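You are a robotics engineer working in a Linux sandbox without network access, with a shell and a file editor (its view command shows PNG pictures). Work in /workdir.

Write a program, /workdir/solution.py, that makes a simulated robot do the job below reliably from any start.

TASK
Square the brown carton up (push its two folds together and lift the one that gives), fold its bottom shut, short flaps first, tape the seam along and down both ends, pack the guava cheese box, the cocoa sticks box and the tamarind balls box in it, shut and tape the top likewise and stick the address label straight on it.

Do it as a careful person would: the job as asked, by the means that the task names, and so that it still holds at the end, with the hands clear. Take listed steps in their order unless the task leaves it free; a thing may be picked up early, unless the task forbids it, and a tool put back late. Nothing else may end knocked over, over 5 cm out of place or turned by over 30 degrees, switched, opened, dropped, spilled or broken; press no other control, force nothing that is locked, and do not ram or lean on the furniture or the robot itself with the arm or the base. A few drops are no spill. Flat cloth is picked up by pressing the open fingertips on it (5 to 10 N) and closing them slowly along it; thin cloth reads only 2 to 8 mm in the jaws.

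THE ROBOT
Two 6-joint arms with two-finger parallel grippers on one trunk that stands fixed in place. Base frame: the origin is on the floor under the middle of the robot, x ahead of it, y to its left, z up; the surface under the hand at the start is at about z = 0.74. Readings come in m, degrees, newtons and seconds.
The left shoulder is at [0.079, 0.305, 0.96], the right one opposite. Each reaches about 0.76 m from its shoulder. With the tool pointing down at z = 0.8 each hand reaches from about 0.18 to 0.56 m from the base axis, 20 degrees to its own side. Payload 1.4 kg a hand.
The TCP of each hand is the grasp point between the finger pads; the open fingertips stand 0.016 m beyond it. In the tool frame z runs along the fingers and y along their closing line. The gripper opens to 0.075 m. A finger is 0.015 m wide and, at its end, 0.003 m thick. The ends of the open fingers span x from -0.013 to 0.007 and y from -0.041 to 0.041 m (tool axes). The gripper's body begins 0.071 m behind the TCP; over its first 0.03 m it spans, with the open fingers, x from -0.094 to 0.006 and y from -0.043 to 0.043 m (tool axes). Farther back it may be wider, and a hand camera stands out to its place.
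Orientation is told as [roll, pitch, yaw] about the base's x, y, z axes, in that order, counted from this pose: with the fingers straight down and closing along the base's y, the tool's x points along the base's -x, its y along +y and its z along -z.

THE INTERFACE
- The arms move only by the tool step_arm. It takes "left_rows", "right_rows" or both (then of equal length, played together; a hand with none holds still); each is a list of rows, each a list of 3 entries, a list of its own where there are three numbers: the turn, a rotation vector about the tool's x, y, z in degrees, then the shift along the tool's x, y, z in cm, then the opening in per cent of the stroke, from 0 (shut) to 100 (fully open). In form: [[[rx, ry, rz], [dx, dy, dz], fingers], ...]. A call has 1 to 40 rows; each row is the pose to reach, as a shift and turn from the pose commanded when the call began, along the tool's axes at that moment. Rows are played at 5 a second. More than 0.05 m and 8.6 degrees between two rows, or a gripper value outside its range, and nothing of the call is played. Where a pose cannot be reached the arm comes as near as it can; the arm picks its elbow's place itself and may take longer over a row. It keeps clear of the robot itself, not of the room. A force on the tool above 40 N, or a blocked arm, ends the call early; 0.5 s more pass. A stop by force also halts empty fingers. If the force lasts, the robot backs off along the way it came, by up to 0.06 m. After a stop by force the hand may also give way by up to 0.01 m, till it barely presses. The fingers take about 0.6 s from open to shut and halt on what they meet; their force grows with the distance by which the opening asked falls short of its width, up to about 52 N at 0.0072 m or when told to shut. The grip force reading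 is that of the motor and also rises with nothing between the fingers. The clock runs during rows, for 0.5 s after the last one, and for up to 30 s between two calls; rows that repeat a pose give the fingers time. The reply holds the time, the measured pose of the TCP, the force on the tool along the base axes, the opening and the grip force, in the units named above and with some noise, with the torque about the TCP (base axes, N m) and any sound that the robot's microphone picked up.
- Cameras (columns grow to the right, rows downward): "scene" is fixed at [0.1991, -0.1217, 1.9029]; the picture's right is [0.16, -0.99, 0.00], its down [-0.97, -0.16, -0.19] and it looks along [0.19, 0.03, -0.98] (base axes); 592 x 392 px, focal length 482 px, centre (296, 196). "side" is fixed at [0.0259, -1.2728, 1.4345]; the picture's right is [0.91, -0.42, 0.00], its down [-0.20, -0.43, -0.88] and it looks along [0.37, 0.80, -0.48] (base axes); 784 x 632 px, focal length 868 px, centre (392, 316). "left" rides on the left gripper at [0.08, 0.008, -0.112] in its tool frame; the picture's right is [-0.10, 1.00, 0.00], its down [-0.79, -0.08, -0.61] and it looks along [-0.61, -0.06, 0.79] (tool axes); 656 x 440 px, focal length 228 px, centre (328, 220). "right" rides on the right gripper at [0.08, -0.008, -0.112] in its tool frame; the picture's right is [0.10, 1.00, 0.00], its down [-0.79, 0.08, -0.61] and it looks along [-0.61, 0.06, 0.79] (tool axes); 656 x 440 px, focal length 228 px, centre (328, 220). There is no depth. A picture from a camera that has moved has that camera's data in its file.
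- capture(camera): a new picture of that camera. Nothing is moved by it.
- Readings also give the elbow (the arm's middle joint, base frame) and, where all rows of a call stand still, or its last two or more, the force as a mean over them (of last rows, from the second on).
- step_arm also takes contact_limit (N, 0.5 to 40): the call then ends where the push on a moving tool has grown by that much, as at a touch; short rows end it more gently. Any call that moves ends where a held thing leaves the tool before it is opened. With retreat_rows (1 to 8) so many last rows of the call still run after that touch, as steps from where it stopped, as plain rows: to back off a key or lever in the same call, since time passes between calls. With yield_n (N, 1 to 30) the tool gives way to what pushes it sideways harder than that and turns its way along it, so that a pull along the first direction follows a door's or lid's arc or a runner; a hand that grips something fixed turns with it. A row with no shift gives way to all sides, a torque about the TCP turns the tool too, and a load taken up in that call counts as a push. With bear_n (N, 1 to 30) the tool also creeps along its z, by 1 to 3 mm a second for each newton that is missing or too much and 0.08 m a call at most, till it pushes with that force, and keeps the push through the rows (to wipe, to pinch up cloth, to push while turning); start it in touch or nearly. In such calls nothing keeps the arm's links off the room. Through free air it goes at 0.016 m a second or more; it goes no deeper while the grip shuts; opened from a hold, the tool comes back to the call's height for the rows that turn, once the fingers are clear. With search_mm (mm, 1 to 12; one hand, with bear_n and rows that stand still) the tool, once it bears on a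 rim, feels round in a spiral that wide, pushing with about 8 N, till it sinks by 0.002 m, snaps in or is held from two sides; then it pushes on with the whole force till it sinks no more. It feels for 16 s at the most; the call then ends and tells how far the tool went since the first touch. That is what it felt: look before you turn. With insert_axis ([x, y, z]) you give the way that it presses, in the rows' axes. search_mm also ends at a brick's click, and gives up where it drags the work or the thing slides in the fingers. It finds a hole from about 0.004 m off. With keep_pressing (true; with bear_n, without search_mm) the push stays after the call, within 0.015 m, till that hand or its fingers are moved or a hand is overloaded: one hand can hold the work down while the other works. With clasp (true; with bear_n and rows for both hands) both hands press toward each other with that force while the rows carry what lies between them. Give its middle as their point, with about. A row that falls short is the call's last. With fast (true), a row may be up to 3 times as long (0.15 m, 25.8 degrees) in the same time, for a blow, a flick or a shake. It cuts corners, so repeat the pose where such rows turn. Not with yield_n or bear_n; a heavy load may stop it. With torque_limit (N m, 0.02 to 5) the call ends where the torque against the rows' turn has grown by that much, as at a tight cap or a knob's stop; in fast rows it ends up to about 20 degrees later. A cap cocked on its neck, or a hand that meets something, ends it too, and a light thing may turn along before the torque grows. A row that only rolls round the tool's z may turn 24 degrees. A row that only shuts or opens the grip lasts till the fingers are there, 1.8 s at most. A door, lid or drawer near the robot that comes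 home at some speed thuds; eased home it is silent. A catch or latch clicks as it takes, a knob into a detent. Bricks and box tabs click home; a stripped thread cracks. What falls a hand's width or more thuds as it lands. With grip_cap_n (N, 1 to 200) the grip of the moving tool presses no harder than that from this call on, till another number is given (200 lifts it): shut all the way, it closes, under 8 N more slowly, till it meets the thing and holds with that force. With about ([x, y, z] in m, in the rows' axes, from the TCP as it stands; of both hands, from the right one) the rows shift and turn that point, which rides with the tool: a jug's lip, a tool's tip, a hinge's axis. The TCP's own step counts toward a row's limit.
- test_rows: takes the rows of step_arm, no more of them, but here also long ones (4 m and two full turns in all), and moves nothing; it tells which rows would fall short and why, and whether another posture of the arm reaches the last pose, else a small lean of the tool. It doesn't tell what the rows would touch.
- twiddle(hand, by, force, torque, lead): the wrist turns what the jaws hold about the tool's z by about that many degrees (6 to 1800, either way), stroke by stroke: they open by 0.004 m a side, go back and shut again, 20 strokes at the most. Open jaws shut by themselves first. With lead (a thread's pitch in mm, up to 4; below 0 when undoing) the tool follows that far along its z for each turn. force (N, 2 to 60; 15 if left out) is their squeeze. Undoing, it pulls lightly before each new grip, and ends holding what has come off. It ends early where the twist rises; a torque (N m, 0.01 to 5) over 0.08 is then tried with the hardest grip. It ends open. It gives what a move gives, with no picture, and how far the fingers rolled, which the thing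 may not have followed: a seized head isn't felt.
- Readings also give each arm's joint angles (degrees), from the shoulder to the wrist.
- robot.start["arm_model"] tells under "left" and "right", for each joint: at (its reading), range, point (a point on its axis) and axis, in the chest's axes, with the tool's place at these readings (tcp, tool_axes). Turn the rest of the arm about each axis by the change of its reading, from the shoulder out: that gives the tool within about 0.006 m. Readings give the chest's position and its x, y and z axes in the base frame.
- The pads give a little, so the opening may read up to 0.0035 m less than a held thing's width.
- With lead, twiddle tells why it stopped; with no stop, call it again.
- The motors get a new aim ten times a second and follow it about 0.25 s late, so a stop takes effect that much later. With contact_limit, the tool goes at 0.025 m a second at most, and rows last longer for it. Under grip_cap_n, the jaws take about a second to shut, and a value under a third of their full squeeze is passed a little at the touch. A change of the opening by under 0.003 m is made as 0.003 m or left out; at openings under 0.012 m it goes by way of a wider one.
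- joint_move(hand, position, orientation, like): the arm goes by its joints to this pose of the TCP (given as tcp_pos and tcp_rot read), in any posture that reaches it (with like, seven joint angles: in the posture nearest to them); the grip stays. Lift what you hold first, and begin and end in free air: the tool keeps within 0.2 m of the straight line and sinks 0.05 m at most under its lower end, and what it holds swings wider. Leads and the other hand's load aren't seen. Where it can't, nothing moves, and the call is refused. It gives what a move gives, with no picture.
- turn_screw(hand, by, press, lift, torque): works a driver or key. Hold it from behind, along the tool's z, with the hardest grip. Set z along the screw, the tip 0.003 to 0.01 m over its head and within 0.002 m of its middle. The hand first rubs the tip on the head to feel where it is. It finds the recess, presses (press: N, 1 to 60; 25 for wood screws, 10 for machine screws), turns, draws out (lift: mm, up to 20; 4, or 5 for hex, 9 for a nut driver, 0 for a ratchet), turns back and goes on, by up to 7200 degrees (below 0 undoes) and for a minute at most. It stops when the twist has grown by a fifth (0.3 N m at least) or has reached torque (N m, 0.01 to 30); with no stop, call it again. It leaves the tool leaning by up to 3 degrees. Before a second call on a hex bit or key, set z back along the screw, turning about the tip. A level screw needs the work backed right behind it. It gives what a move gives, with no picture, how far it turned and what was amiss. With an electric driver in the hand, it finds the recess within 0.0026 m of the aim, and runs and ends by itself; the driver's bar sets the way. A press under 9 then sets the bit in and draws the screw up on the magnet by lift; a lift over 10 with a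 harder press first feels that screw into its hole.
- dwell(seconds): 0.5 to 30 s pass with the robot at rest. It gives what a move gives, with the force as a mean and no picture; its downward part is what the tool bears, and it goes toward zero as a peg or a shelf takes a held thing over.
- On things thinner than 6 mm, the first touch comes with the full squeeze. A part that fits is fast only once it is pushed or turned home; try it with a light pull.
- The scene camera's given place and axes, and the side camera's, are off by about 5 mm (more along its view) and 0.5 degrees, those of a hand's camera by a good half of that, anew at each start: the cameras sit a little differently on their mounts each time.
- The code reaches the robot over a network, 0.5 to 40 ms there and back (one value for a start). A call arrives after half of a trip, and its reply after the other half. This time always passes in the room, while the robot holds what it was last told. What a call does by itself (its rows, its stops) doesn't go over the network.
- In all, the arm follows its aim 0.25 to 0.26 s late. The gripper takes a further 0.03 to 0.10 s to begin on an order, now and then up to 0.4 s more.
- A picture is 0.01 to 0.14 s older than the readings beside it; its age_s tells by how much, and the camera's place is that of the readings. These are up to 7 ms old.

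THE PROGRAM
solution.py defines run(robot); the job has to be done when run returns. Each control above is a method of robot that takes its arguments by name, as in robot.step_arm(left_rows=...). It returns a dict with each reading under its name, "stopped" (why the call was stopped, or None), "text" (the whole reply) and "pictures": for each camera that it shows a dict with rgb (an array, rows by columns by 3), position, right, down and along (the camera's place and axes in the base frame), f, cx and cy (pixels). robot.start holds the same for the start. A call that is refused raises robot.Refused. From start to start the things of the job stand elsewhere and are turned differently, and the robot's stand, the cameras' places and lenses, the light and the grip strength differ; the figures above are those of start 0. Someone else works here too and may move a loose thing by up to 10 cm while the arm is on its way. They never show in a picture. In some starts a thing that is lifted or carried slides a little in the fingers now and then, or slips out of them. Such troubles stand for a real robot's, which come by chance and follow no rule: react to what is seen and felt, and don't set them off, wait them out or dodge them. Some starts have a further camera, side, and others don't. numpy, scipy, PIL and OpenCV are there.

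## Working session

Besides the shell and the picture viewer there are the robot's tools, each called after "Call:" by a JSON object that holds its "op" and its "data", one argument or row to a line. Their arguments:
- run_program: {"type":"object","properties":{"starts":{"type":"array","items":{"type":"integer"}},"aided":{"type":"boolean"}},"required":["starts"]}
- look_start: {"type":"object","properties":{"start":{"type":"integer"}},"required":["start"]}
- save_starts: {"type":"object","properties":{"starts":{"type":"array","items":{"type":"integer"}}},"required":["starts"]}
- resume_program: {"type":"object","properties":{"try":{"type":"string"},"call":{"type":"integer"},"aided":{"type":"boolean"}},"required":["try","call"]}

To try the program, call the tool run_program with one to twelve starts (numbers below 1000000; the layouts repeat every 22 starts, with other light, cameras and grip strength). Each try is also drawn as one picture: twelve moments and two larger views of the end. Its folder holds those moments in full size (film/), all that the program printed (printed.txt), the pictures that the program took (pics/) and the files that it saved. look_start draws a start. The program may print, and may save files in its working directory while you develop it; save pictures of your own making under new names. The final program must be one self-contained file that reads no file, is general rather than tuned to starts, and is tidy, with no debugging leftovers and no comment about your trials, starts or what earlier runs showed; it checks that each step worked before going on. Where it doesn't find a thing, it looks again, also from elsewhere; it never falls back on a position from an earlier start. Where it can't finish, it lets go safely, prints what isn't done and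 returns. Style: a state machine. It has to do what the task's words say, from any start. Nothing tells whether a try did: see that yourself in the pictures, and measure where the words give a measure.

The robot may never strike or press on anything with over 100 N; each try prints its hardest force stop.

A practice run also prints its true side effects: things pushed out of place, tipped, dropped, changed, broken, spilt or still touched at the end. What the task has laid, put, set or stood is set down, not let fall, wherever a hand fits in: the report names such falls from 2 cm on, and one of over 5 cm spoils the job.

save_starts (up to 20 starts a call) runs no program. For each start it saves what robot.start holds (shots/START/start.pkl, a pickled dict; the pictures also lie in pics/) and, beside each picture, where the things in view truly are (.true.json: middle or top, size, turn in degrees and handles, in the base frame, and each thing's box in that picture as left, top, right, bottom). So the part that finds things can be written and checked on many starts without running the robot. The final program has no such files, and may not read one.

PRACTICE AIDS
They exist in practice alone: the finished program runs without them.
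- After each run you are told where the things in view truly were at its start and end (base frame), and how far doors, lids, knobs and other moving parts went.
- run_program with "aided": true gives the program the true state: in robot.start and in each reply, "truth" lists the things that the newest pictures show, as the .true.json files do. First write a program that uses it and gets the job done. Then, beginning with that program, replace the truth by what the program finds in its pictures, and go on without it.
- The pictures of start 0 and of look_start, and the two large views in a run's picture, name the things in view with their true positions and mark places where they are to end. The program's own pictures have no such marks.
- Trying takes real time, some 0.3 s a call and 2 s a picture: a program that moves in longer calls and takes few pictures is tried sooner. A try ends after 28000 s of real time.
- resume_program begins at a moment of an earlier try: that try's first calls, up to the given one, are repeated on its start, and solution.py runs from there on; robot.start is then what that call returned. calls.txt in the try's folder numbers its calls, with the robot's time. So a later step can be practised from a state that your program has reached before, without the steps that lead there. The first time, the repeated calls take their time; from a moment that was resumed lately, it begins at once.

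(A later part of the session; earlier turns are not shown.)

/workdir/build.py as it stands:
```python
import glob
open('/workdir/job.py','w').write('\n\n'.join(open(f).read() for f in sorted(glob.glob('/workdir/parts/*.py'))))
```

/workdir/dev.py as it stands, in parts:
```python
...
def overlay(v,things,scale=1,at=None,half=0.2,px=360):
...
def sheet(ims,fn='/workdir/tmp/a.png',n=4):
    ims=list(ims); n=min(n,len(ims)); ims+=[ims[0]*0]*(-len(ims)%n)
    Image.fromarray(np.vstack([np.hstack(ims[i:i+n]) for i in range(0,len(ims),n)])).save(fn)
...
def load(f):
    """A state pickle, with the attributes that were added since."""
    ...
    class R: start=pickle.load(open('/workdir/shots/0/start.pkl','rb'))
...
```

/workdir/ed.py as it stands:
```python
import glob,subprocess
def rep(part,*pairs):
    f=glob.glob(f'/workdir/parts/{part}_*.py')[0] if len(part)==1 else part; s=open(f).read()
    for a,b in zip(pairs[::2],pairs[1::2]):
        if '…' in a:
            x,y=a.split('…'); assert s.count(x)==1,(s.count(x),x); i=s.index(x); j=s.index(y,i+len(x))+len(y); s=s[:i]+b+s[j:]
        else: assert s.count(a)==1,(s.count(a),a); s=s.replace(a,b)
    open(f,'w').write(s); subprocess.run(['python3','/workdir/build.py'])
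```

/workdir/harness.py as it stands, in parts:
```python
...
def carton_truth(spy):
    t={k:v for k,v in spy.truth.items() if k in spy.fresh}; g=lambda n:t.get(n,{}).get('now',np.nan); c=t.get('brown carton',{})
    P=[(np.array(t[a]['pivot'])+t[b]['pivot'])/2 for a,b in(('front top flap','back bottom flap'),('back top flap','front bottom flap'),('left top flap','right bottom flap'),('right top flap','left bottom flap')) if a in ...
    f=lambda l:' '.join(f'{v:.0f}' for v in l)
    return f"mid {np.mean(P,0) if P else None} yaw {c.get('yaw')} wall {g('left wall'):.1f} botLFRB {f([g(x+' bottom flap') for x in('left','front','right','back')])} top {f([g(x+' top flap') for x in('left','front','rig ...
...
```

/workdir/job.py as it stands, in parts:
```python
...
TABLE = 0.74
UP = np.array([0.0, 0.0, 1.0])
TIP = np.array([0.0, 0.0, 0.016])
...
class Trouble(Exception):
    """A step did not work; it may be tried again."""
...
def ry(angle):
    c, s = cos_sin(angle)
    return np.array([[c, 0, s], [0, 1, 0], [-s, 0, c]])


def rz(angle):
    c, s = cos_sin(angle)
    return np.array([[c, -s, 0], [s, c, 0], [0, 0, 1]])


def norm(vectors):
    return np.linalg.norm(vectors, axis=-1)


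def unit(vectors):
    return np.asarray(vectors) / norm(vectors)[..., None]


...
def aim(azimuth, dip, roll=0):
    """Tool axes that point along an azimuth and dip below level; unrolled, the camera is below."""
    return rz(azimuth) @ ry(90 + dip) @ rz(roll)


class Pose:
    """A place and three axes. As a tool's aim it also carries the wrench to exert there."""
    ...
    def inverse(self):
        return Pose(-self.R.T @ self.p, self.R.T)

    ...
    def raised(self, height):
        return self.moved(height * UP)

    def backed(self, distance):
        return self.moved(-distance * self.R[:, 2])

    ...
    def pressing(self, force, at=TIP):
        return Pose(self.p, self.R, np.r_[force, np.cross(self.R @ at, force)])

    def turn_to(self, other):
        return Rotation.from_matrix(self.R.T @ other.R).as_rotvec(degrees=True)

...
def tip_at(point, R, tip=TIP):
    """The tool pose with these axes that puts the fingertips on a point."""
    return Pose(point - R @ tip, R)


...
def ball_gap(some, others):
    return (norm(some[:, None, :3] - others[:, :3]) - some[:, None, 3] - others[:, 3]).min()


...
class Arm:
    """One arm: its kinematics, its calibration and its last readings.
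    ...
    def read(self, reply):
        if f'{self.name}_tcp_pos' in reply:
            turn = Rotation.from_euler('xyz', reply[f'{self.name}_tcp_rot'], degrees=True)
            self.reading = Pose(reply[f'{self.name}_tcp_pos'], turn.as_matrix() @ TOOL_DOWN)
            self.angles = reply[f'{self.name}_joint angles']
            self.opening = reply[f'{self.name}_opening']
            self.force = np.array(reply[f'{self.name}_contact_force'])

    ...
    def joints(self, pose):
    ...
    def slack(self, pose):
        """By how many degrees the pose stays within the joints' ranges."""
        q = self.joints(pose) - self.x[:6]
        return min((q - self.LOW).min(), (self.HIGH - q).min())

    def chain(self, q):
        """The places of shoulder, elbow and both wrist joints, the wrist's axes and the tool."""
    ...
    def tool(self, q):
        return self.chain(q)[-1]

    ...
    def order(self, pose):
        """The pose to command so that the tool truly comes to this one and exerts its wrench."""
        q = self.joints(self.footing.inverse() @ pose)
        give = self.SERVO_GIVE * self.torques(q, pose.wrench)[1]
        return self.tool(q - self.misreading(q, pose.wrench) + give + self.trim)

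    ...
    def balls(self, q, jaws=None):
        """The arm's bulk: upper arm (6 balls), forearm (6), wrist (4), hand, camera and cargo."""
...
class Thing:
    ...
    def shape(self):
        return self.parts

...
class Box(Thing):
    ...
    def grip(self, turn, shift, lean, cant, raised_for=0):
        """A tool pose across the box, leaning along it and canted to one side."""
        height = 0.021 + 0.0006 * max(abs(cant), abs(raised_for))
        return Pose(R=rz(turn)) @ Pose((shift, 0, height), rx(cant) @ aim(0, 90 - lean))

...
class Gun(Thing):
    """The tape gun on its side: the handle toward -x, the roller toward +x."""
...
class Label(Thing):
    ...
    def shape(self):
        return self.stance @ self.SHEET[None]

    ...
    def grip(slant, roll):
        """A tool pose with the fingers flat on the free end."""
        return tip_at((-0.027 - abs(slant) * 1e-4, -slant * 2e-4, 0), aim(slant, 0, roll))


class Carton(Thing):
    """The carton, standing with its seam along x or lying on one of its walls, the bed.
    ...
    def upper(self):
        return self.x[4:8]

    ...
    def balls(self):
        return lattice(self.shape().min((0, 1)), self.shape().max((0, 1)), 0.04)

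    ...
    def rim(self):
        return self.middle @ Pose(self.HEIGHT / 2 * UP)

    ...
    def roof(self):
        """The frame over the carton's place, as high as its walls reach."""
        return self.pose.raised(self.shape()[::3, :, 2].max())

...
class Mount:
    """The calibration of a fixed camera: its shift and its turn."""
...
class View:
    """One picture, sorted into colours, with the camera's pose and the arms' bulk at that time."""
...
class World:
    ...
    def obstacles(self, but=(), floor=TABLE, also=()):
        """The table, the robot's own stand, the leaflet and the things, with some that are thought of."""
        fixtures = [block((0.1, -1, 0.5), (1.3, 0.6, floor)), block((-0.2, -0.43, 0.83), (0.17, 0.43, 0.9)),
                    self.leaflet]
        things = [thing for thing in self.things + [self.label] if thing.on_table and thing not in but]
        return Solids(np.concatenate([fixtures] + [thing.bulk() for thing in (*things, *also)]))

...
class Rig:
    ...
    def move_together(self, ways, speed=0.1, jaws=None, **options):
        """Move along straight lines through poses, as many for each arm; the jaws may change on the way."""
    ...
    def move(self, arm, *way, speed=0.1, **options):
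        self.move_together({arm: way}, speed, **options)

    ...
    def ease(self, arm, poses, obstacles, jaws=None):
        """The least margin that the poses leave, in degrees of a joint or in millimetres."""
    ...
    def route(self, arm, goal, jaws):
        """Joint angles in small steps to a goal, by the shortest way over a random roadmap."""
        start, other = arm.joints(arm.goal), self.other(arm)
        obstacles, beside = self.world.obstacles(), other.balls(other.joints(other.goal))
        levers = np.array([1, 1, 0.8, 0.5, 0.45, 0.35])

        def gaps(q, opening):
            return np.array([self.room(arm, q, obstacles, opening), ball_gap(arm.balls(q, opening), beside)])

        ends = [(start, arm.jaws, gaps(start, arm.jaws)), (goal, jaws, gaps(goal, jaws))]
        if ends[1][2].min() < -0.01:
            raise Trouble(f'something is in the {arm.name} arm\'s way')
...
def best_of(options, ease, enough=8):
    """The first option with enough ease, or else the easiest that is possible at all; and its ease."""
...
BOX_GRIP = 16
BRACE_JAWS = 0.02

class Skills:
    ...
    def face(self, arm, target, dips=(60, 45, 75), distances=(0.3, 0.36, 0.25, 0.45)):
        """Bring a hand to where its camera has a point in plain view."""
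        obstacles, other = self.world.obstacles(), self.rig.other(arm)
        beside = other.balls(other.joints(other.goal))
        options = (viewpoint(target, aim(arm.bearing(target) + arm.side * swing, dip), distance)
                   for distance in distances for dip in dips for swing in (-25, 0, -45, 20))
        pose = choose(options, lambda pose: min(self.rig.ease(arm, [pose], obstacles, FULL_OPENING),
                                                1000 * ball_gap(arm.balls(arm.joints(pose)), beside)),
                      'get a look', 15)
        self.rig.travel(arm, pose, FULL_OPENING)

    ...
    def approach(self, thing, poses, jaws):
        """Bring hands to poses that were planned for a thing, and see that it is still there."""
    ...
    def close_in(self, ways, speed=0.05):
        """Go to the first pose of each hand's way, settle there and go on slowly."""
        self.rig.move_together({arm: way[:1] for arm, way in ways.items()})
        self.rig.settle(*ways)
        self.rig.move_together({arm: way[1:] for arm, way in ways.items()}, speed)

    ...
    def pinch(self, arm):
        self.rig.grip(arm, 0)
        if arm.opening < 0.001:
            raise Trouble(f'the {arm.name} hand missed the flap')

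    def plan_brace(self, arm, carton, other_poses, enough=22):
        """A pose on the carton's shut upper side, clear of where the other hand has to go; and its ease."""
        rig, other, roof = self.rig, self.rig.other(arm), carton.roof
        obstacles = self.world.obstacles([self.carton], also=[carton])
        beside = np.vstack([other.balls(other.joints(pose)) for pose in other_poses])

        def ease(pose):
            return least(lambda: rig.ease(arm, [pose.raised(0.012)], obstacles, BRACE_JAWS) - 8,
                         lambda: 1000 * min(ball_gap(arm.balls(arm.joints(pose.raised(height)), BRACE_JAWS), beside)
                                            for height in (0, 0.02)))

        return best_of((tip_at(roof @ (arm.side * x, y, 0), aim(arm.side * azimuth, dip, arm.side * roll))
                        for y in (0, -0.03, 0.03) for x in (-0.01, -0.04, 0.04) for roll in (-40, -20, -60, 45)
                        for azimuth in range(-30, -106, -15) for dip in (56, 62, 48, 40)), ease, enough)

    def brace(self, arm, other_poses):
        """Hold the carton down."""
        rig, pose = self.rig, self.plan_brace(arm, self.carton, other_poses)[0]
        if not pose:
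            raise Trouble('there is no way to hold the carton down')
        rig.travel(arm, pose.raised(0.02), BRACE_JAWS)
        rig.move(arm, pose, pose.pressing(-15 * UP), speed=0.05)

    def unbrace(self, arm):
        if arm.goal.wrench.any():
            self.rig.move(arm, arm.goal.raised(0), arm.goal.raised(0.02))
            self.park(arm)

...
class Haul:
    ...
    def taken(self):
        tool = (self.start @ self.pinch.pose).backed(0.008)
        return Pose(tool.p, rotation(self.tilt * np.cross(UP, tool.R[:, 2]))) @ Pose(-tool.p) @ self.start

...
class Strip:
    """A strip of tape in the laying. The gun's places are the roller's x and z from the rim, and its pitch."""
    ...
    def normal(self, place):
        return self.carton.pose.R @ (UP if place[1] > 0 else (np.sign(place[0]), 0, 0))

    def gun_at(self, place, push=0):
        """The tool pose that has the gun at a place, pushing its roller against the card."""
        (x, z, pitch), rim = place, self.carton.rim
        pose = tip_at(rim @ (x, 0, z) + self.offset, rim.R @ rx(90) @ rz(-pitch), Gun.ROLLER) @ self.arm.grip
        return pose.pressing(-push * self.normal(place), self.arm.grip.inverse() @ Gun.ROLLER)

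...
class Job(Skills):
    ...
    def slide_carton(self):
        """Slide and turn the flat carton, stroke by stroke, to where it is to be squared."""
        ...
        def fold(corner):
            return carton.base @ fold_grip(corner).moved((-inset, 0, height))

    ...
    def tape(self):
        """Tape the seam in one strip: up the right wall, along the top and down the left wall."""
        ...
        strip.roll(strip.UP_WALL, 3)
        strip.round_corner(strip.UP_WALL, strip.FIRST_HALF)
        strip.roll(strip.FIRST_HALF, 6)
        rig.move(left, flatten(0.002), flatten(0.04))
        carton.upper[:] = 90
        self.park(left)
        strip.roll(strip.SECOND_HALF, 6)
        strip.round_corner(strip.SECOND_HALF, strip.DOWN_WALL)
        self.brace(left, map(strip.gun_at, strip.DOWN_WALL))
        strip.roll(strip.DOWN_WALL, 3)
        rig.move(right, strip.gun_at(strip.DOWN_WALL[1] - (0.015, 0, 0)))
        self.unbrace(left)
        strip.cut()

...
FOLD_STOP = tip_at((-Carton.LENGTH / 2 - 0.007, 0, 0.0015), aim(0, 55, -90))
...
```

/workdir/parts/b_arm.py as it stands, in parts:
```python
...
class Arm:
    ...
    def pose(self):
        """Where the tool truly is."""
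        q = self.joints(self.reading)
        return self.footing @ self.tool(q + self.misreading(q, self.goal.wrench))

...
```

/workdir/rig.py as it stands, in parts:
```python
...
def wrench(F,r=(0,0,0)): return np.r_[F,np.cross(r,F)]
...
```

View /workdir/tmp/a.png

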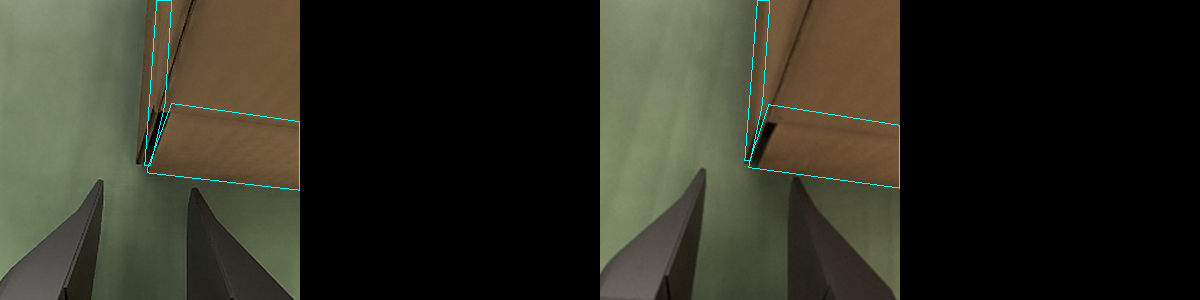

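```bash
cd /workdir && python3 - <<'E'
from ed import rep
rep('b',"""        return min((q - self.LOW).min(), (self.HIGH - q).min())""","""        return min(((q - self.LOW) * (1, 1, 0.4, 1, 1, 1)).min(), (self.HIGH - q).min())""",
"stays within the joints' ranges.","stays within the joints' ranges; those of a straight elbow count less.")
rep('h',"lambda: rig.ease(self.left, [place @ FOLD_STOP], standing, 0),","lambda: self.fold_stop(place, standing)[1] - 4,",
"""    def push_folds(""","""    def fold_stop(self, base, obstacles):
        \"\"\"The left hand's pose behind the fold that stays on the table, in the base's frame; and its ease.\"\"\"
        stops = [tip_at((-Carton.LENGTH / 2 - 0.007, 0, 0.0015), aim(azimuth, 55, -90)) for azimuth in (0, 8, 16, 24)]
        return best_of(stops, lambda stop: self.rig.ease(self.left, [base @ stop], obstacles, 0), 12)

    def push_folds(""",
"""        self.approach(carton, {left: (carton.base @ FOLD_STOP).raised(0.05), right: fold(start).backed(0.05)}, 0)
        stop, outward = carton.base @ FOLD_STOP,""","""        stop = self.fold_stop(carton.base, self.world.obstacles([carton], TABLE - 0.1))[0]
        if not stop:
            raise Trouble('the left hand does not reach the fold')
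        self.approach(carton, {left: (carton.base @ stop).raised(0.05), right: fold(start).backed(0.05)}, 0)
        stop, outward = carton.base @ stop,""",
"FOLD_STOP = tip_at((-Carton.LENGTH / 2 - 0.007, 0, 0.0015), aim(0, 55, -90))\n","",
"""                return
            self.push_folds(height)""","""                return
            if self.carton.corner < 6:
                self.slide_carton()
            self.push_folds(height)""",
"""            taken = taken.pressing(3 * unit(taken.p - ready.p))
        self.close_in({arm: [ready, taken]})
""","""        self.close_in({arm: [ready, taken]})
        if haul.pinch.by_end:
            rig.push_home(arm, unit(taken.p - ready.p))
""",
"""        self.pinch(arm)
        self.unbrace(helper)
""","""        self.pinch(arm)
        rig.move_together({hand: [hand.goal.raised(0)] for hand in rig.arms if hand.goal.wrench.any()} or {arm: [taken]})
        self.unbrace(helper)
""")
rep('h',"""        rig.move_together({hand: [hand.goal.raised(0)] for hand in rig.arms if hand.goal.wrench.any()} or {arm: [taken]})
""","")
rep('g',"""            self.rig.move(arm, arm.goal.raised(0), arm.goal.raised(0.02))
""","""            self.rig.move_together({hand: [hand.goal.raised(0), hand.goal.raised(0.02 * (hand is arm))] for hand in self.rig.arms})
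""")
rep('f',"""    def travel(""","""    def push_home(self, arm, way):
        \"\"\"Push along a way against the other hand, harder and harder, till they are as close as their goals.\"\"\"
        other, force = self.other(arm), 0
        bearing = other.goal.wrench[:3]
        while force < 9 and (short := (arm.lag - other.lag) @ way) > 0.002:
            force += np.clip(150 * short, 0.5, 2.5)
            self.move_together({arm: [arm.goal.pressing(force * way)], other: [other.goal.pressing(bearing - 0.8 * force * way)]})

    def travel(""")
E
cat > exp.py <<'E'
from dev import *
def run(j,log,save):
    spy=j.rig.robot; L,R=j.rig.arms; out=[]; rng=np.random.default_rng(1); ob=j.world.obstacles(j.world.things+[j.label])
    def rnd(a):
        while True:
            P=Pose(rng.uniform((.32,-.25,.78),(.52,.05,1.08)),aim(-a.side*rng.uniform(20,120),rng.uniform(0,90),rng.uniform(-110,110)))
            if j.rig.ease(a,[P],ob,.02)>10: return a.joints(P)
    while len(out)<260:
        ql,qr=rnd(L),rnd(R); B=R.balls(qr,.02)
        if ball_gap(L.balls(ql,.02),B)>-0.01: continue
        d=np.array([1.,0,0,0,0,0]); g=np.array([ball_gap(L.balls(ql+k*d,.02),B) for k in range(70)]); hi=np.flatnonzero(g<0.07)[-1]; lo=np.flatnonzero(g<-0.01)[-1]
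        qs=[ql+k*d for k in np.linspace(hi,lo,40)]
        row=lambda a,q:[a.sent.turn_to(a.tool(q)).tolist(),(100*(a.sent.inverse()@a.tool(q).p)).tolist(),27]
        try: t=spy.test_rows(left_rows=[row(L,q) for q in qs],right_rows=[row(R,qr)]*40)['text']
        except Exception as e: t=str(e)
        out.append((qs,qr,t))
    pickle.dump(out,open('arms.pkl','wb')); log(out[0][2][:600])
E
n=$(grep -m1 "lay out" runs/108_start16/log.txt | sed -E 's/\[([0-9]+)\].*/\1/'); echo $n; EXP=1 ./R 108_start16 $n
```

```text
47
/workdir/runs/108_start16/st/47.pkl
```

Call:
{"op": "resume_program", "data": {
  "try": "108_start16",
  "call": 47,
  "aided": true
}}

```text
start 16: the program ran to its end; ended at 97 s after 260 calls; force stops 0; side effects: none; picture: runs/109_start16/film.png
truly, at the start (base frame, m): guava cheese box middle [0.27, 0.143, 0.756], turned 119.0 degrees; brown carton inside top [0.491, -0.139, 0.813], turned -172.0 degrees; cocoa sticks box middle [0.549, 0.016, 0.758], turned 34.0 degrees; tamarind balls box middle [0.315, -0.01, 0.759], turned -165.0 degrees; address label middle [0.493, 0.14, 0.815], turned -90.0 degrees; brown carton back wall middle [0.359, -0.203, 0.751], turned to 178.0 degrees (shut 90.0, open 0.0); brown carton right wall middle [0.324, -0.208, 0.744], turned to 2.0 degrees (shut 90.0, open 0.0); brown carton back top flap middle [0.371, -0.289, 0.751], turned to 0.0 degrees (shut 90.0, open 0.0); brown carton right top flap middle [0.336, -0.29, 0.744], turned to -0.0 degrees (shut 90.0, open 0.0); brown carton back bottom flap middle [0.347, -0.118, 0.751], turned to 0.0 degrees (shut 90.0, open 0.0); brown carton right bottom flap middle [0.312, -0.127, 0.744], turned to -0.0 degrees (shut 90.0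, open 0.0); brown carton front top flap middle [0.509, -0.269, 0.742], turned to 0.0 degrees (shut 90.0, open 0.0); brown carton front bottom flap middle [0.485, -0.098, 0.742], turned to 0.0 degrees (shut 90.0, open 0.0); brown carton left wall middle [0.532, -0.179, 0.748], turned to 2.0 degrees (shut 90.0, open 0.0); brown carton left top flap middle [0.544, -0.26, 0.748], turned to 0.0 degrees (shut 90.0, open 0.0); brown carton left bottom flap middle [0.52, -0.097, 0.748], turned to 0.0 degrees (shut 90.0, open 0.0)
truly, at the end (base frame, m): guava cheese box middle [0.27, 0.143, 0.756], turned 119.0 degrees; brown carton inside top [0.491, -0.139, 0.813], turned -172.0 degrees; cocoa sticks box middle [0.549, 0.016, 0.758], turned 34.0 degrees; tamarind balls box middle [0.315, -0.01, 0.759], turned -165.0 degrees; address label middle [0.493, 0.14, 0.815], turned -90.0 degrees; red tape gun middle [0.454, -0.546, 0.769], turned 10.0 degrees
truly, parts that move: brown carton back wall turns from 90 (shut) to 0 (open) degrees: 178 at the start, 178 to 178 on the way, 178 at the end; brown carton right wall turns from 90 (shut) to 0 (open) degrees: 2 at the start, 2 to 2 on the way, 2 at the end; brown carton back top flap turns from 90 (shut) to 0 (open) degrees: 0 at the start, 0 to 0 on the way, 0 at the end; brown carton right top flap turns from 90 (shut) to 0 (open) degrees: -0 at the start, -0 to -0 on the way, -0 at the end; brown carton back bottom flap turns from 90 (shut) to 0 (open) degrees: 0 at the start, 0 to 0 on the way, 0 at the end; brown carton right bottom flap turns from 90 (shut) to 0 (open) degrees: -0 at the start, -0 to -0 on the way, -0 at the end; brown carton front top flap turns from 90 (shut) to 0 (open) degrees: 0 at the start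, 0 to 0 on the way, 0 at the end; brown carton front bottom flap turns from 90 (shut) to 0 (open) degrees: 0 at the start, 0 to 0 on the way, 0 at the end
```

```bash
cd /workdir && W=420 ./G; ls runs/109_start16/
```

```text
== runs/109_start16
left hand would fall short: row 26, 27, 28, 29, 30, 31, 32, 33, 34, 35, 36, 37, 38, 39, 40 (row 26: the arm would meet the other arm; short by .003 m and .0 degrees; another posture of the arm reaches the last pose)
arms.pkl
calls.txt
film
film.png
im
log.txt
printed.txt
solution.py
st
```

```bash
cd /workdir && cat > _t.py <<'E'
from dev import *
D=pickle.load(open('runs/109_start16/arms.pkl','rb')); L,R=Arm('left'),Arm('right')
grp=['up']*6+['hump']*2+['fore']*4+['wrist']*2+['motor']*2+['palm']*12+['neck']*3+['palm']+['fing']*22+['cam']*6
S=collections.defaultdict(list); data=[]
for qs,qr,t in D:
    m=[(int(a),b) for a,b in re.findall(r'\(row (\d+): ([^;]*)',t)]
    if m and 'other arm' not in min(m)[1]: continue
    k=min(m)[0]-1 if m else 39; data.append((qs[k],qr,0 if m and k else (1 if m else -1)))
    A,B=L.balls(qs[k],.02)[:-6],R.balls(qr,.02)[:-6]; G=norm(A[:,None,:3]-B[:,:3])-A[:,None,3]-B[:,3]; a,b=np.unravel_index(G.argmin(),G.shape)
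    S['-'.join(sorted((grp[a],grp[b])))].append(round(G.min()*1e3) if m else -99)
for k,v in sorted(S.items()): w=[x for x in v if x>-99]; print(k,len(v),len(w),np.percentile(w,(0,50,100)) if w else '')
pickle.dump(data,open('tmp/armdata.pkl','wb'))
E
python3 _t.py | tr -s ' ' | paste -sd';' | cut -c1-1500
```

```text
fing-fing 54 4 [-9. -5.5 0. ];fing-fore 15 12 [-10. 6. 23.];fing-motor 30 29 [-14. 7. 37.];fing-neck 11 8 [-16. 0. 24.];fing-palm 64 18 [-15. -1.5 20. ];fing-wrist 10 7 [ 8. 13. 26.];fore-motor 17 7 [-10. -5. 16.];fore-neck 1 1 [-11. -11. -11.];fore-palm 2 2 [ 3. 10.5 18. ];motor-motor 6 4 [-12. -3.5 2. ];motor-neck 9 8 [-13. -6.5 24. ];motor-palm 23 16 [-14. 8. 29.];motor-wrist 7 5 [-8. -1. 6.];neck-palm 1 1 [20. 20. 20.];palm-palm 8 3 [-8. 7. 51.];palm-wrist 1 1 [24. 24. 24.]
```

```bash
cd /workdir && cat > _t.py <<'E'
from dev import *
from scipy.optimize import least_squares
D=pickle.load(open('tmp/armdata.pkl','rb')); L,R=Arm('left'),Arm('right'); lab=np.array([d[2] for d in D])
def frames(a,q):
    s,e,w,k,W,T=a.chain(q); F=rz(q[0])@ry(q[1]+q[2]); return np.array([e,w,w,k,k,k,T.p,T.p]),np.array([F,F,W,W,W,W,T.R,T.R])
FL=[np.array(x) for x in zip(*[frames(L,d[0]) for d in D])]; FR=[np.array(x) for x in zip(*[frames(R,d[1]) for d in D])]
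t=np.linspace(0,1,7)[:,None]
def balls(F,p):
    P=F[0]+np.einsum('nkij,kj->nki',F[1],p[:,:3]); P=np.concatenate([P,np.broadcast_to(p[:,3:],P.shape[:2]+(1,))],2)
    return (P[:,::2,None]*(1-t)+P[:,1::2,None]*t).reshape(len(P),-1,4)
def gap(p):
    A,B=balls(FL,p),balls(FR,p); return (norm(A[:,:,None,:3]-B[:,None,:,:3])-A[:,:,None,3]-B[:,None,:,3]).min((1,2))
p0=np.array([(-.06,0,0,.055),(0,0,0,.055),(0,0,0,.04),(0,0,0,.04),(-.02,0,0,.04),(-.07,0,0,.04),(-.044,0,-.16,.05),(-.02,0,-.03,.03)])
def res(x):
    g=gap(x.reshape(8,4))*1e3; return np.r_[np.where(lab==0,g,np.where(lab<0,np.minimum(g,0),np.maximum(g,0))),(x-p0.ravel())*60]
r=least_squares(res,p0.ravel(),loss='soft_l1',f_scale=3,x_scale=.01); print((r.x.reshape(8,4)*1e3).round().astype(int).tolist()); e=res(r.x)[:len(D)]; print(np.percentile(e,(0,2,10,50,90,98,100)))
E
python3 _t.py
```

```text
[[-52, -66, 9, -49], [-25, -16, 24, 50], [24, 12, -12, 44], [-4, 9, -3, 29], [-23, 34, 6, 27], [-67, 4, -2, 42], [-58, -26, -78, 29], [-8, 27, -26, 18]]
[-37.108 -22.883 -11.112   0.     13.12   29.069  60.906]
```

```bash
cd /workdir && cat > _t2.py <<'E'
from dev import *
D=pickle.load(open('runs/109_start16/arms.pkl','rb')); L,R=Arm('left'),Arm('right')
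print(collections.Counter(re.sub(r'[\d., ]+',' ',re.sub(r'short by[^)]*','',t))[:170] for _,_,t in D).most_common(4))
D=pickle.load(open('tmp/armdata.pkl','rb'))
for jaws in(.02,.075):
  for n in(-6,None):
    g=np.array([ball_gap(L.balls(a,jaws)[:n],R.balls(b,jaws)[:n]) for a,b,l in D])*1e3; l=np.array([d[2] for d in D])
    print(jaws,n,np.percentile(g[l==0],(0,10,50,90,97,100)).round(),np.percentile(g[l<0],(0,10,50)).round(),(l==0).sum())
E
python3 _t2.py; sed -i 's/^r=least_squares.*/rng=np.random.default_rng(0); r=min((least_squares(res,p0.ravel()+rng.normal(0,.012,32),loss="soft_l1",f_scale=3,x_scale=.01,max_nfev=40) for _ in range(5)),key=lambda r:r.cost); print((r.x.reshape(8,4)*1e3).round().astype(int).tolist()); print(np.percentile(res(r.x)[:len(D)][lab==0],(0,2,10,50,90,98,100)))/' _t.py; timeout 500 python3 _t.py
```

```text
[('every row is in reach', 133), ('left hand would fall short: row (row : the arm would meet the other arm; )', 126), ('right hand would fall short: row (row : joint at its end ( is at the shoulder); )', 1)]
0.02 -6 [-16. -10.   4.  21.  26.  51.] [-17. -15. -11.] 126
0.02 None [-16. -11.  -0.  17.  23.  37.] [-17. -15. -12.] 126
0.075 -6 [-30. -16.  -5.   8.  24.  31.] [-25. -18.  -9.] 126
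0.075 None [-30. -18.  -6.   6.   9.  12.] [-25. -19. -12.] 126
[[-19, 34, -10, -2], [-3, -58, 7, 23], [-28, 17, -30, 27], [43, -21, 19, 14], [-73, -82, 17, -3], [-98, 42, -11, 14], [-46, -7, -97, 43], [-2, 12, -19, 14]]
[-27.205 -20.108 -10.407   0.933  17.304  25.992  36.147]
```

```bash
cd /workdir && cat >> dev.py <<'E'
def st(run,name,k=0):
    """The job at the k-th entry of a state; run as '108_16'."""
    d='/workdir/runs/'+run.replace('_','_start'); n=re.findall(r'\[(\d+)\] t=\d+ '+name,open(d+'/log.txt').read())[k]; print(run,name,n,end=': '); return load(f'{d}/st/{n}.pkl')[0]
E
cat > _t.py <<'E'
from dev import *
for r,k in(('108_16',0),('108_17',0),('108_15',0),('108_15',1),('108_20',0),('108_21',0)):
    j=st(r,'tape the',k); L,R=j.rig.arms; R.load,R.grip=j.gun,Gun.GRIP; j.gun.on_table=False; j.carton.upper[:]=90; s=Strip(j.rig,j.carton); P=list(map(s.gun_at,s.DOWN_WALL))
    p,e=j.plan_brace(L,j.carton,P); R.load=None
    print(j.carton.x[:3],round(e),L.joints(p).round(),[[round(1e3*ball_gap(L.balls(L.joints(p.raised(.02)),jw),R.balls(R.joints(q),jw))) for q in P] for jw in(.02,.075)])
E
python3 _t.py | tr -s ' '; S=17 N=300 W=130 ./G 108 | grep -E "roll|\] (heard|stop)" | head -8
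```

```text
108_16 tape the 352: [ 0.436 -0.121 -85.437] 12 [-47. 31. 82. 33. 1. -21.] [[38, 33], [38, 33]]
108_17 tape the 233: [ 0.426 -0.115 -84.441] 14 [-47. 28. 85. 32. 1. -22.] [[39, 32], [39, 32]]
108_15 tape the 266: [ 0.431 -0.114 -86.172] 13 [-47. 29. 85. 32. 1. -21.] [[38, 30], [38, 30]]
108_15 tape the 280: [ 0.431 -0.114 -86.172] 13 [-47. 29. 85. 32. 1. -21.] [[38, 30], [38, 30]]
108_20 tape the 252: [ 0.425 -0.122 -85.593] 13 [-48. 29. 84. 33. 2. -22.] [[36, 31], [36, 31]]
108_21 tape the 239: [ 0.427 -0.119 -86.702] 13 [-47. 29. 84. 32. 1. -22.] [[35, 29], [35, 29]]
 [268] roll [-0 3 0] 0 of 3 open .0217
 TROUBLE: the tape did not take ['tape:2057', 'roll:55', 'roll:1531']
 [314] heard: snap, rip
 [321] roll [-1 5 0] 5 of 3 open .0220
 [352] roll [-1 5 0] 3 of 6 open .0220
 TROUBLE: the tape did not take ['tape:2059', 'roll:55', 'roll:1531']
 [361] heard: snap
 [397] roll [-0 0 0] 3 of 3 open .0220
```

```bash
cd /workdir && cat > _t.py <<'E'
from dev import *
for r in('108_16','108_17','108_15','108_20','108_21'):
    j=st(r,'tape the'); L,R=j.rig.arms; R.load,R.grip=j.gun,Gun.GRIP; j.gun.on_table=False; j.carton.upper[:]=90; s=Strip(j.rig,j.carton); P=list(map(s.gun_at,s.DOWN_WALL))
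    p=j.plan_brace(L,j.carton,P)[0].raised(.02); q=s.gun_at(s.DOWN_WALL[0]-(.014,0,0)); o=R.order(q); R.load=None
    for a,b in((p,q),(L.order(p),o)):
        A,B=L.balls(L.joints(a),.075),R.balls(R.joints(b),.075); G=norm(A[:,None,:3]-B[:,:3])-A[:,None,3]-B[:,3]; print(round(G.min()*1e3),*np.unravel_index(G.argmin(),G.shape),end=' | ')
    print(R.joints(o).round())
f=[f for f in sorted(glob.glob('runs/108_start16/im/*p.png'))][0]; sheet([np.array(Image.open(f))[:,:600]])
E
python3 _t.py | tr -s ' '
```

```text
108_16 tape the 352: 39 10 8 | 10 4 15 | [ 71. 53. 73. -38. -69. -73.]
108_17 tape the 233: 34 3 15 | 12 4 15 | [ 73. 54. 74. -41. -68. -76.]
108_15 tape the 266: 39 10 8 | 32 4 15 | [ 70. 56. 68. -36. -68. -77.]
108_20 tape the 252: 37 10 8 | 34 10 9 | [ 70. 52. 75. -35. -66. -70.]
108_21 tape the 239: 36 10 8 | 30 10 8 | [ 69. 56. 69. -38. -65. -74.]
```

View /workdir/tmp/a.png

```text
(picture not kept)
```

```bash
cd /workdir && python3 - <<'E'
from ed import rep
s=open('parts/b_arm.py').read()
open('parts/b_arm.py','w').write(s+'''
    def bulk(self, pose, jaws=None):
        """The arm's balls at a pose: where they truly are, and where the robot's control takes them to be."""
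        ordered = self.balls(self.joints(self.order(pose)), jaws) + (0, 0, 0, 0.004)
        return np.vstack([self.balls(self.joints(pose), jaws), ordered[:len(ordered) - len(self.cargo)]])
''')
rep('f',"other.balls(other.joints(other.goal))","other.bulk(other.goal)")
rep('g',"beside = other.balls(other.joints(other.goal))","beside = other.bulk(other.goal)",
"[other.balls(other.joints(pose)) for pose in other_poses]","[other.bulk(pose) for pose in other_poses]",
"""ball_gap(arm.balls(arm.joints(pose.raised(height)), BRACE_JAWS), beside)
                                            for height in (0, 0.02)))""","""ball_gap(arm.bulk(way, BRACE_JAWS), beside)
                                            for way in (pose.raised(0.02), pose.pressing(-BRACE * UP))))""",
"pose.pressing(-15 * UP)","pose.pressing(-BRACE * UP)","BRACE_JAWS = 0.02","BRACE, BRACE_JAWS = 15, 0.02")
rep('h',"self.brace(left, map(strip.gun_at, strip.DOWN_WALL))","self.brace(left, [right.goal] + [strip.gun_at(place, strip.PUSH) for place in strip.DOWN_WALL])")
E
cat > _t.py <<'E'
from dev import *
for r,k in(('108_16','bottom'),('108_17','bottom'),('108_15','top'),('108_20','bottom'),('108_14','bottom')):
    j=st(r,'tape the '+k); L,R=j.rig.arms; R.load,R.grip=j.gun,Gun.GRIP; j.gun.on_table=False; j.carton.upper[:]=90; s=Strip(j.rig,j.carton); R.jaws=0
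    p,e=j.plan_brace(L,j.carton,[s.gun_at(s.DOWN_WALL[0]-(.014,0,0))]+[s.gun_at(x,5.5) for x in s.DOWN_WALL]); print(round(e),p and (j.carton.rim.inverse()@(p@TIP))[:2],p and L.joints(p).round())
sheet([np.array(Image.open(f))[:,:600] for f in sorted(glob.glob('runs/108_start17/im/*p.png'))[:2]])
E
python3 _t.py | tr -s ' '
```

```text
108_16 tape the bottom 352: 3 [-0.01 -0.03] [-48. 29. 90. 19. 2. -42.]
108_17 tape the bottom 233: 2 [-0.04 -0.03] [-51. 23. 97. 20. 14. -36.]
108_15 tape the top 572: 15 [-0.04 -0.03] [-46. 36. 87. 29. 1. -21.]
108_20 tape the bottom 252: 8 [-0.04 -0.03] [-49. 35. 73. 46. 9. -37.]
108_14 tape the bottom 340: 0 None None
```

View /workdir/tmp/a.png

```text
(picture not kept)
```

```bash
cd /workdir && cat > _t.py <<'E'
from dev import *
rng=np.random.default_rng(0)
for r,yaw in(('108_16',None),('108_16',-92),('108_17',None),('108_14',None),('108_20',None)):
    j=st(r,'tape the bottom'); L,R=j.rig.arms; R.load,R.grip=j.gun,Gun.GRIP; j.gun.on_table=False; c=j.carton; c.upper[:]=90; s=Strip(j.rig,c); R.jaws=0.02
    if yaw: c.x[2]=yaw
    B=np.vstack([R.bulk(p) for p in [s.gun_at(s.DOWN_WALL[0]-(.014,0,0))]+[s.gun_at(x,5.5) for x in s.DOWN_WALL]]); ob=j.world.obstacles()
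    def f(v):
        if abs(v[0])>85 or abs(v[1])>55: return -999
        p=tip_at(c.roof@(v[0]/1e3,v[1]/1e3,0),aim(*v[2:])); e=j.rig.ease(L,[p.raised(.012)],ob,.02)-8
        return e-100 if e<=0 else min(4*e,*[1e3*ball_gap(L.bulk(w,.02),B) for w in(p.raised(.02),p.pressing(-15*UP))])
    V=rng.uniform((-85,-55,-120,25,-100),(85,55,0,75,100),(900,5)); out=[]
    for v in sorted(V,key=f)[-3:]:
        b=f(v)
        for i in range(250):
            u=v+rng.normal(0,1,5)*(12,8,6,4,8)*(1-i/270); e=f(u)
            if e>b: v,b=u,e
        out.append((round(b),*v.round().astype(int).tolist()))
    print(sorted(out)[1:])
E
python3 _t.py; cat > exp.py <<'E'
from dev import *
def run(j,log,save):
    ims=[]; spy=j.rig.robot; fl=Strip.feel
    def feel(s,place):
        fl(s,place); a=j.right; at=a.pose@(a.grip.inverse()@Gun.ROLLER)
        for c in('side','scene','right'):
            ims.append(overlay(View(spy.capture(camera=c)['pictures'][c],a if c=='right' else j.rig.scene if c=='scene' else Mount(),j.rig.arms,{}),[],at=at,half=0.06,px=250))
        log((j.carton.rim.inverse()@at*1e3).round(),a.force,j.rig.heard,carton_truth(spy)[:36],(j.left.lag*1e3).round())
        if len(ims)>=6: raise Trouble('enough')
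    Strip.feel=feel
    try: j.tape()
    except Trouble: sheet(ims,'im/x.png',n=6)
E
EXP=1 ./R 108_start17 $(grep "tape the bottom" runs/108_start17/log.txt | grep -E "^\[2" | tail -1 | sed -E 's/\[([0-9]+)\].*/\1/')
```

```text
108_16 tape the bottom 352: [(11, -57, -52, -35, 59, -25), (11, -56, -43, -37, 56, -21)]
108_16 tape the bottom 352: [(14, -77, -40, -15, 67, -7), (14, -20, -51, -67, 58, -52)]
108_17 tape the bottom 233: [(11, -57, -39, -23, 55, -16), (11, -33, -52, -44, 53, -36)]
108_14 tape the bottom 340: [(2, -59, -20, -58, 57, 23), (3, -23, -34, -77, 45, 1)]
108_20 tape the bottom 252: [(15, -60, -39, -28, 64, -21), (15, -37, -52, -52, 62, -46)]
/workdir/runs/108_start17/st/286.pkl
```

```bash
cd /workdir && EXP=1 ./R 108_start17 233 && cat > _t.py <<'E'
from dev import *
for r in('108_16','108_17','108_14'):
    j=st(r,'tape the bottom'); L,R=j.rig.arms; R.load,R.grip=j.gun,Gun.GRIP; j.gun.on_table=False; c=j.carton; c.upper[:]=90; s=Strip(j.rig,c); R.jaws=0.02; ob=j.world.obstacles([c])
    for d in(10,0,-8,-16,-24):
        W=s.DOWN_WALL+(0,0,d); P=[s.gun_at(W[0]-(.014,0,0))]+[s.gun_at(x,5.5) for x in W]
        print(17+d,round(j.plan_brace(L,c,P)[1]),round(j.rig.ease(R,P,ob)),round(min(R.slack(R.order(p)) for p in P)),end=' | ')
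    print()
E
python3 _t.py
```

```text
/workdir/runs/108_start17/st/233.pkl
108_16 tape the bottom 352: 27 0 19 14 | 17 3 18 13 | 9 12 16 12 | 1 12 10 12 | -7 12 -7 12 | 
108_17 tape the bottom 233: 27 0 20 16 | 17 2 18 15 | 9 9 17 14 | 1 11 2 14 | -7 11 -2 14 | 
108_14 tape the bottom 340: 27 0 21 19 | 17 0 20 18 | 9 4 14 18 | 1 6 -7 17 | -7 6 -9 17 | 
```

Call:
{"op": "resume_program", "data": {
  "try": "108_start17",
  "call": 233,
  "aided": true
}}

```text
start 17: the program ran to its end; ended at 431 s after 23 calls; force stops 0; side effects: parcel back bottom is still touched; parcel front bottom is still touched; parcel gun is still touched; picture: runs/110_start17/film.png
truly, at the start (base frame, m): brown carton middle [0.389, -0.111, 0.742], turned -64.0 degrees; guava cheese box middle [0.254, 0.234, 0.756], turned -88.0 degrees; brown carton inside top [0.349, -0.131, 0.813], turned -64.0 degrees; cocoa sticks box middle [0.453, 0.109, 0.758], turned -4.0 degrees; tamarind balls box middle [0.217, 0.085, 0.759], turned 129.0 degrees; address label middle [0.396, 0.215, 0.815], turned -75.0 degrees; brown carton front bottom flap middle [0.311, -0.149, 0.742], turned to 0.0 degrees (shut 90.0, open 0.0); brown carton left bottom flap middle [0.3, -0.116, 0.748], turned to 0.0 degrees (shut 90.0, open 0.0); brown carton left wall middle [0.374, -0.08, 0.748], turned to 2.0 degrees (shut 90.0, open 0.0); brown carton back bottom flap middle [0.372, -0.275, 0.751], turned to 0.0 degrees (shut 90.0, open 0.0); brown carton back wall middle [0.45, -0.237, 0.751], turned to 178.0 degrees (shut 90.0, open 0.0); brown carton right bottom flap middle [0.391, -0.305, 0.744], turned to -0.0 degrees (shut 90.0, open 0.0); brown carton front top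 flap middle [0.467, -0.074, 0.742], turned to 0.0 degrees (shut 90.0, open 0.0); brown carton right wall middle [0.465, -0.269, 0.744], turned to 2.0 degrees (shut 90.0, open 0.0); brown carton left top flap middle [0.448, -0.044, 0.748], turned to 0.0 degrees (shut 90.0, open 0.0); brown carton back top flap middle [0.528, -0.2, 0.751], turned to 0.0 degrees (shut 90.0, open 0.0)
truly, at the end (base frame, m): brown carton middle [0.35, -0.119, 0.861], turned -83.0 degrees; guava cheese box middle [0.254, 0.234, 0.756], turned -88.0 degrees; brown carton inside top [0.421, -0.11, 0.906], turned -83.0 degrees; cocoa sticks box middle [0.322, 0.342, 0.758], turned -29.0 degrees; tamarind balls box middle [0.217, 0.085, 0.759], turned 129.0 degrees; address label middle [0.396, 0.215, 0.815], turned -75.0 degrees; brown carton left bottom flap middle [0.412, -0.041, 0.908], turned to 90.0 degrees (shut 90.0, open 0.0); brown carton left wall middle [0.408, -0.005, 0.861], turned to 89.0 degrees (shut 90.0, open 0.0); red tape gun middle [0.462, -0.309, 0.99], turned 42.0 degrees; brown carton front bottom flap middle [0.385, -0.114, 0.912], turned to 90.3 degrees (shut 90.0, open 0.0); brown carton back bottom flap middle [0.457, -0.108, 0.912], turned to 90.3 degrees (shut 90.0, open 0.0); brown carton back wall middle [0.492, -0.104, 0.861], turned to 91.0 degrees (shut 90.0, open 0.0); brown carton left top flap middle [0.408, -0.005, 0.779], turned to 0.0 degrees (shut 90.0, open 0.0); brown carton right bottom flap middle [0.43, -0.182, 0.908], turned to 90.0 degrees (shut 90.0, open 0.0); brown carton front top flap middle [0.35, -0.119, 0.775], turned to 1.4 degrees (shut 90.0, open 0.0); brown carton back top flap middle [0.492, -0.104, 0.775], turned to 0.0 degrees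 (shut 90.0, open 0.0)
truly, parts that move: brown carton front bottom flap turns from 90 (shut) to 0 (open) degrees: 0 at the start, 0 to 90.3 on the way, 90.3 at the end; brown carton left bottom flap turns from 90 (shut) to 0 (open) degrees: 0 at the start, 0 to 95.8 on the way, 90 at the end; brown carton left wall turns from 90 (shut) to 0 (open) degrees: 2 at the start, 2 to 135 on the way, 89 at the end; brown carton back bottom flap turns from 90 (shut) to 0 (open) degrees: 0 at the start, -1.6 to 90.3 on the way, 90.3 at the end; brown carton back wall turns from 90 (shut) to 0 (open) degrees: 178 at the start, 45 to 178 on the way, 91 at the end; brown carton right bottom flap turns from 90 (shut) to 0 (open) degrees: -0 at the start, -0 to 98.6 on the way, 90 at the end; brown carton front top flap turns from 90 (shut) to 0 (open) degrees: 0 at the start, 0 to 7.3 on the way, 1.4 at the end; brown carton right wall turns from 90 (shut) to 0 (open) degrees: 2 at the start, 2 to 135 on the way, 88.6 at the end
```

```bash
cd /workdir && N=4 ./G; rm -f tmp/a.png; cp runs/110_start17/im/x.png tmp/a.png
```

```text
== runs/110_start17
 File "/workdir/exp.py", line 8, in feel
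 log((j.carton.rim.inverse()@at*1e3).round(),a.force,j.rig.heard,carton_truth(spy)[:36],(j.left.lag*1e3).round())
 ^^^^^^^^^^^^
NameError: name 'carton_truth' is not definedcp: cannot stat 'runs/110_start17/im/x.png': No such file or directory
```

View /workdir/tmp/a.png

```text
The path /workdir/tmp/a.png does not exist. Please provide a valid path.
```

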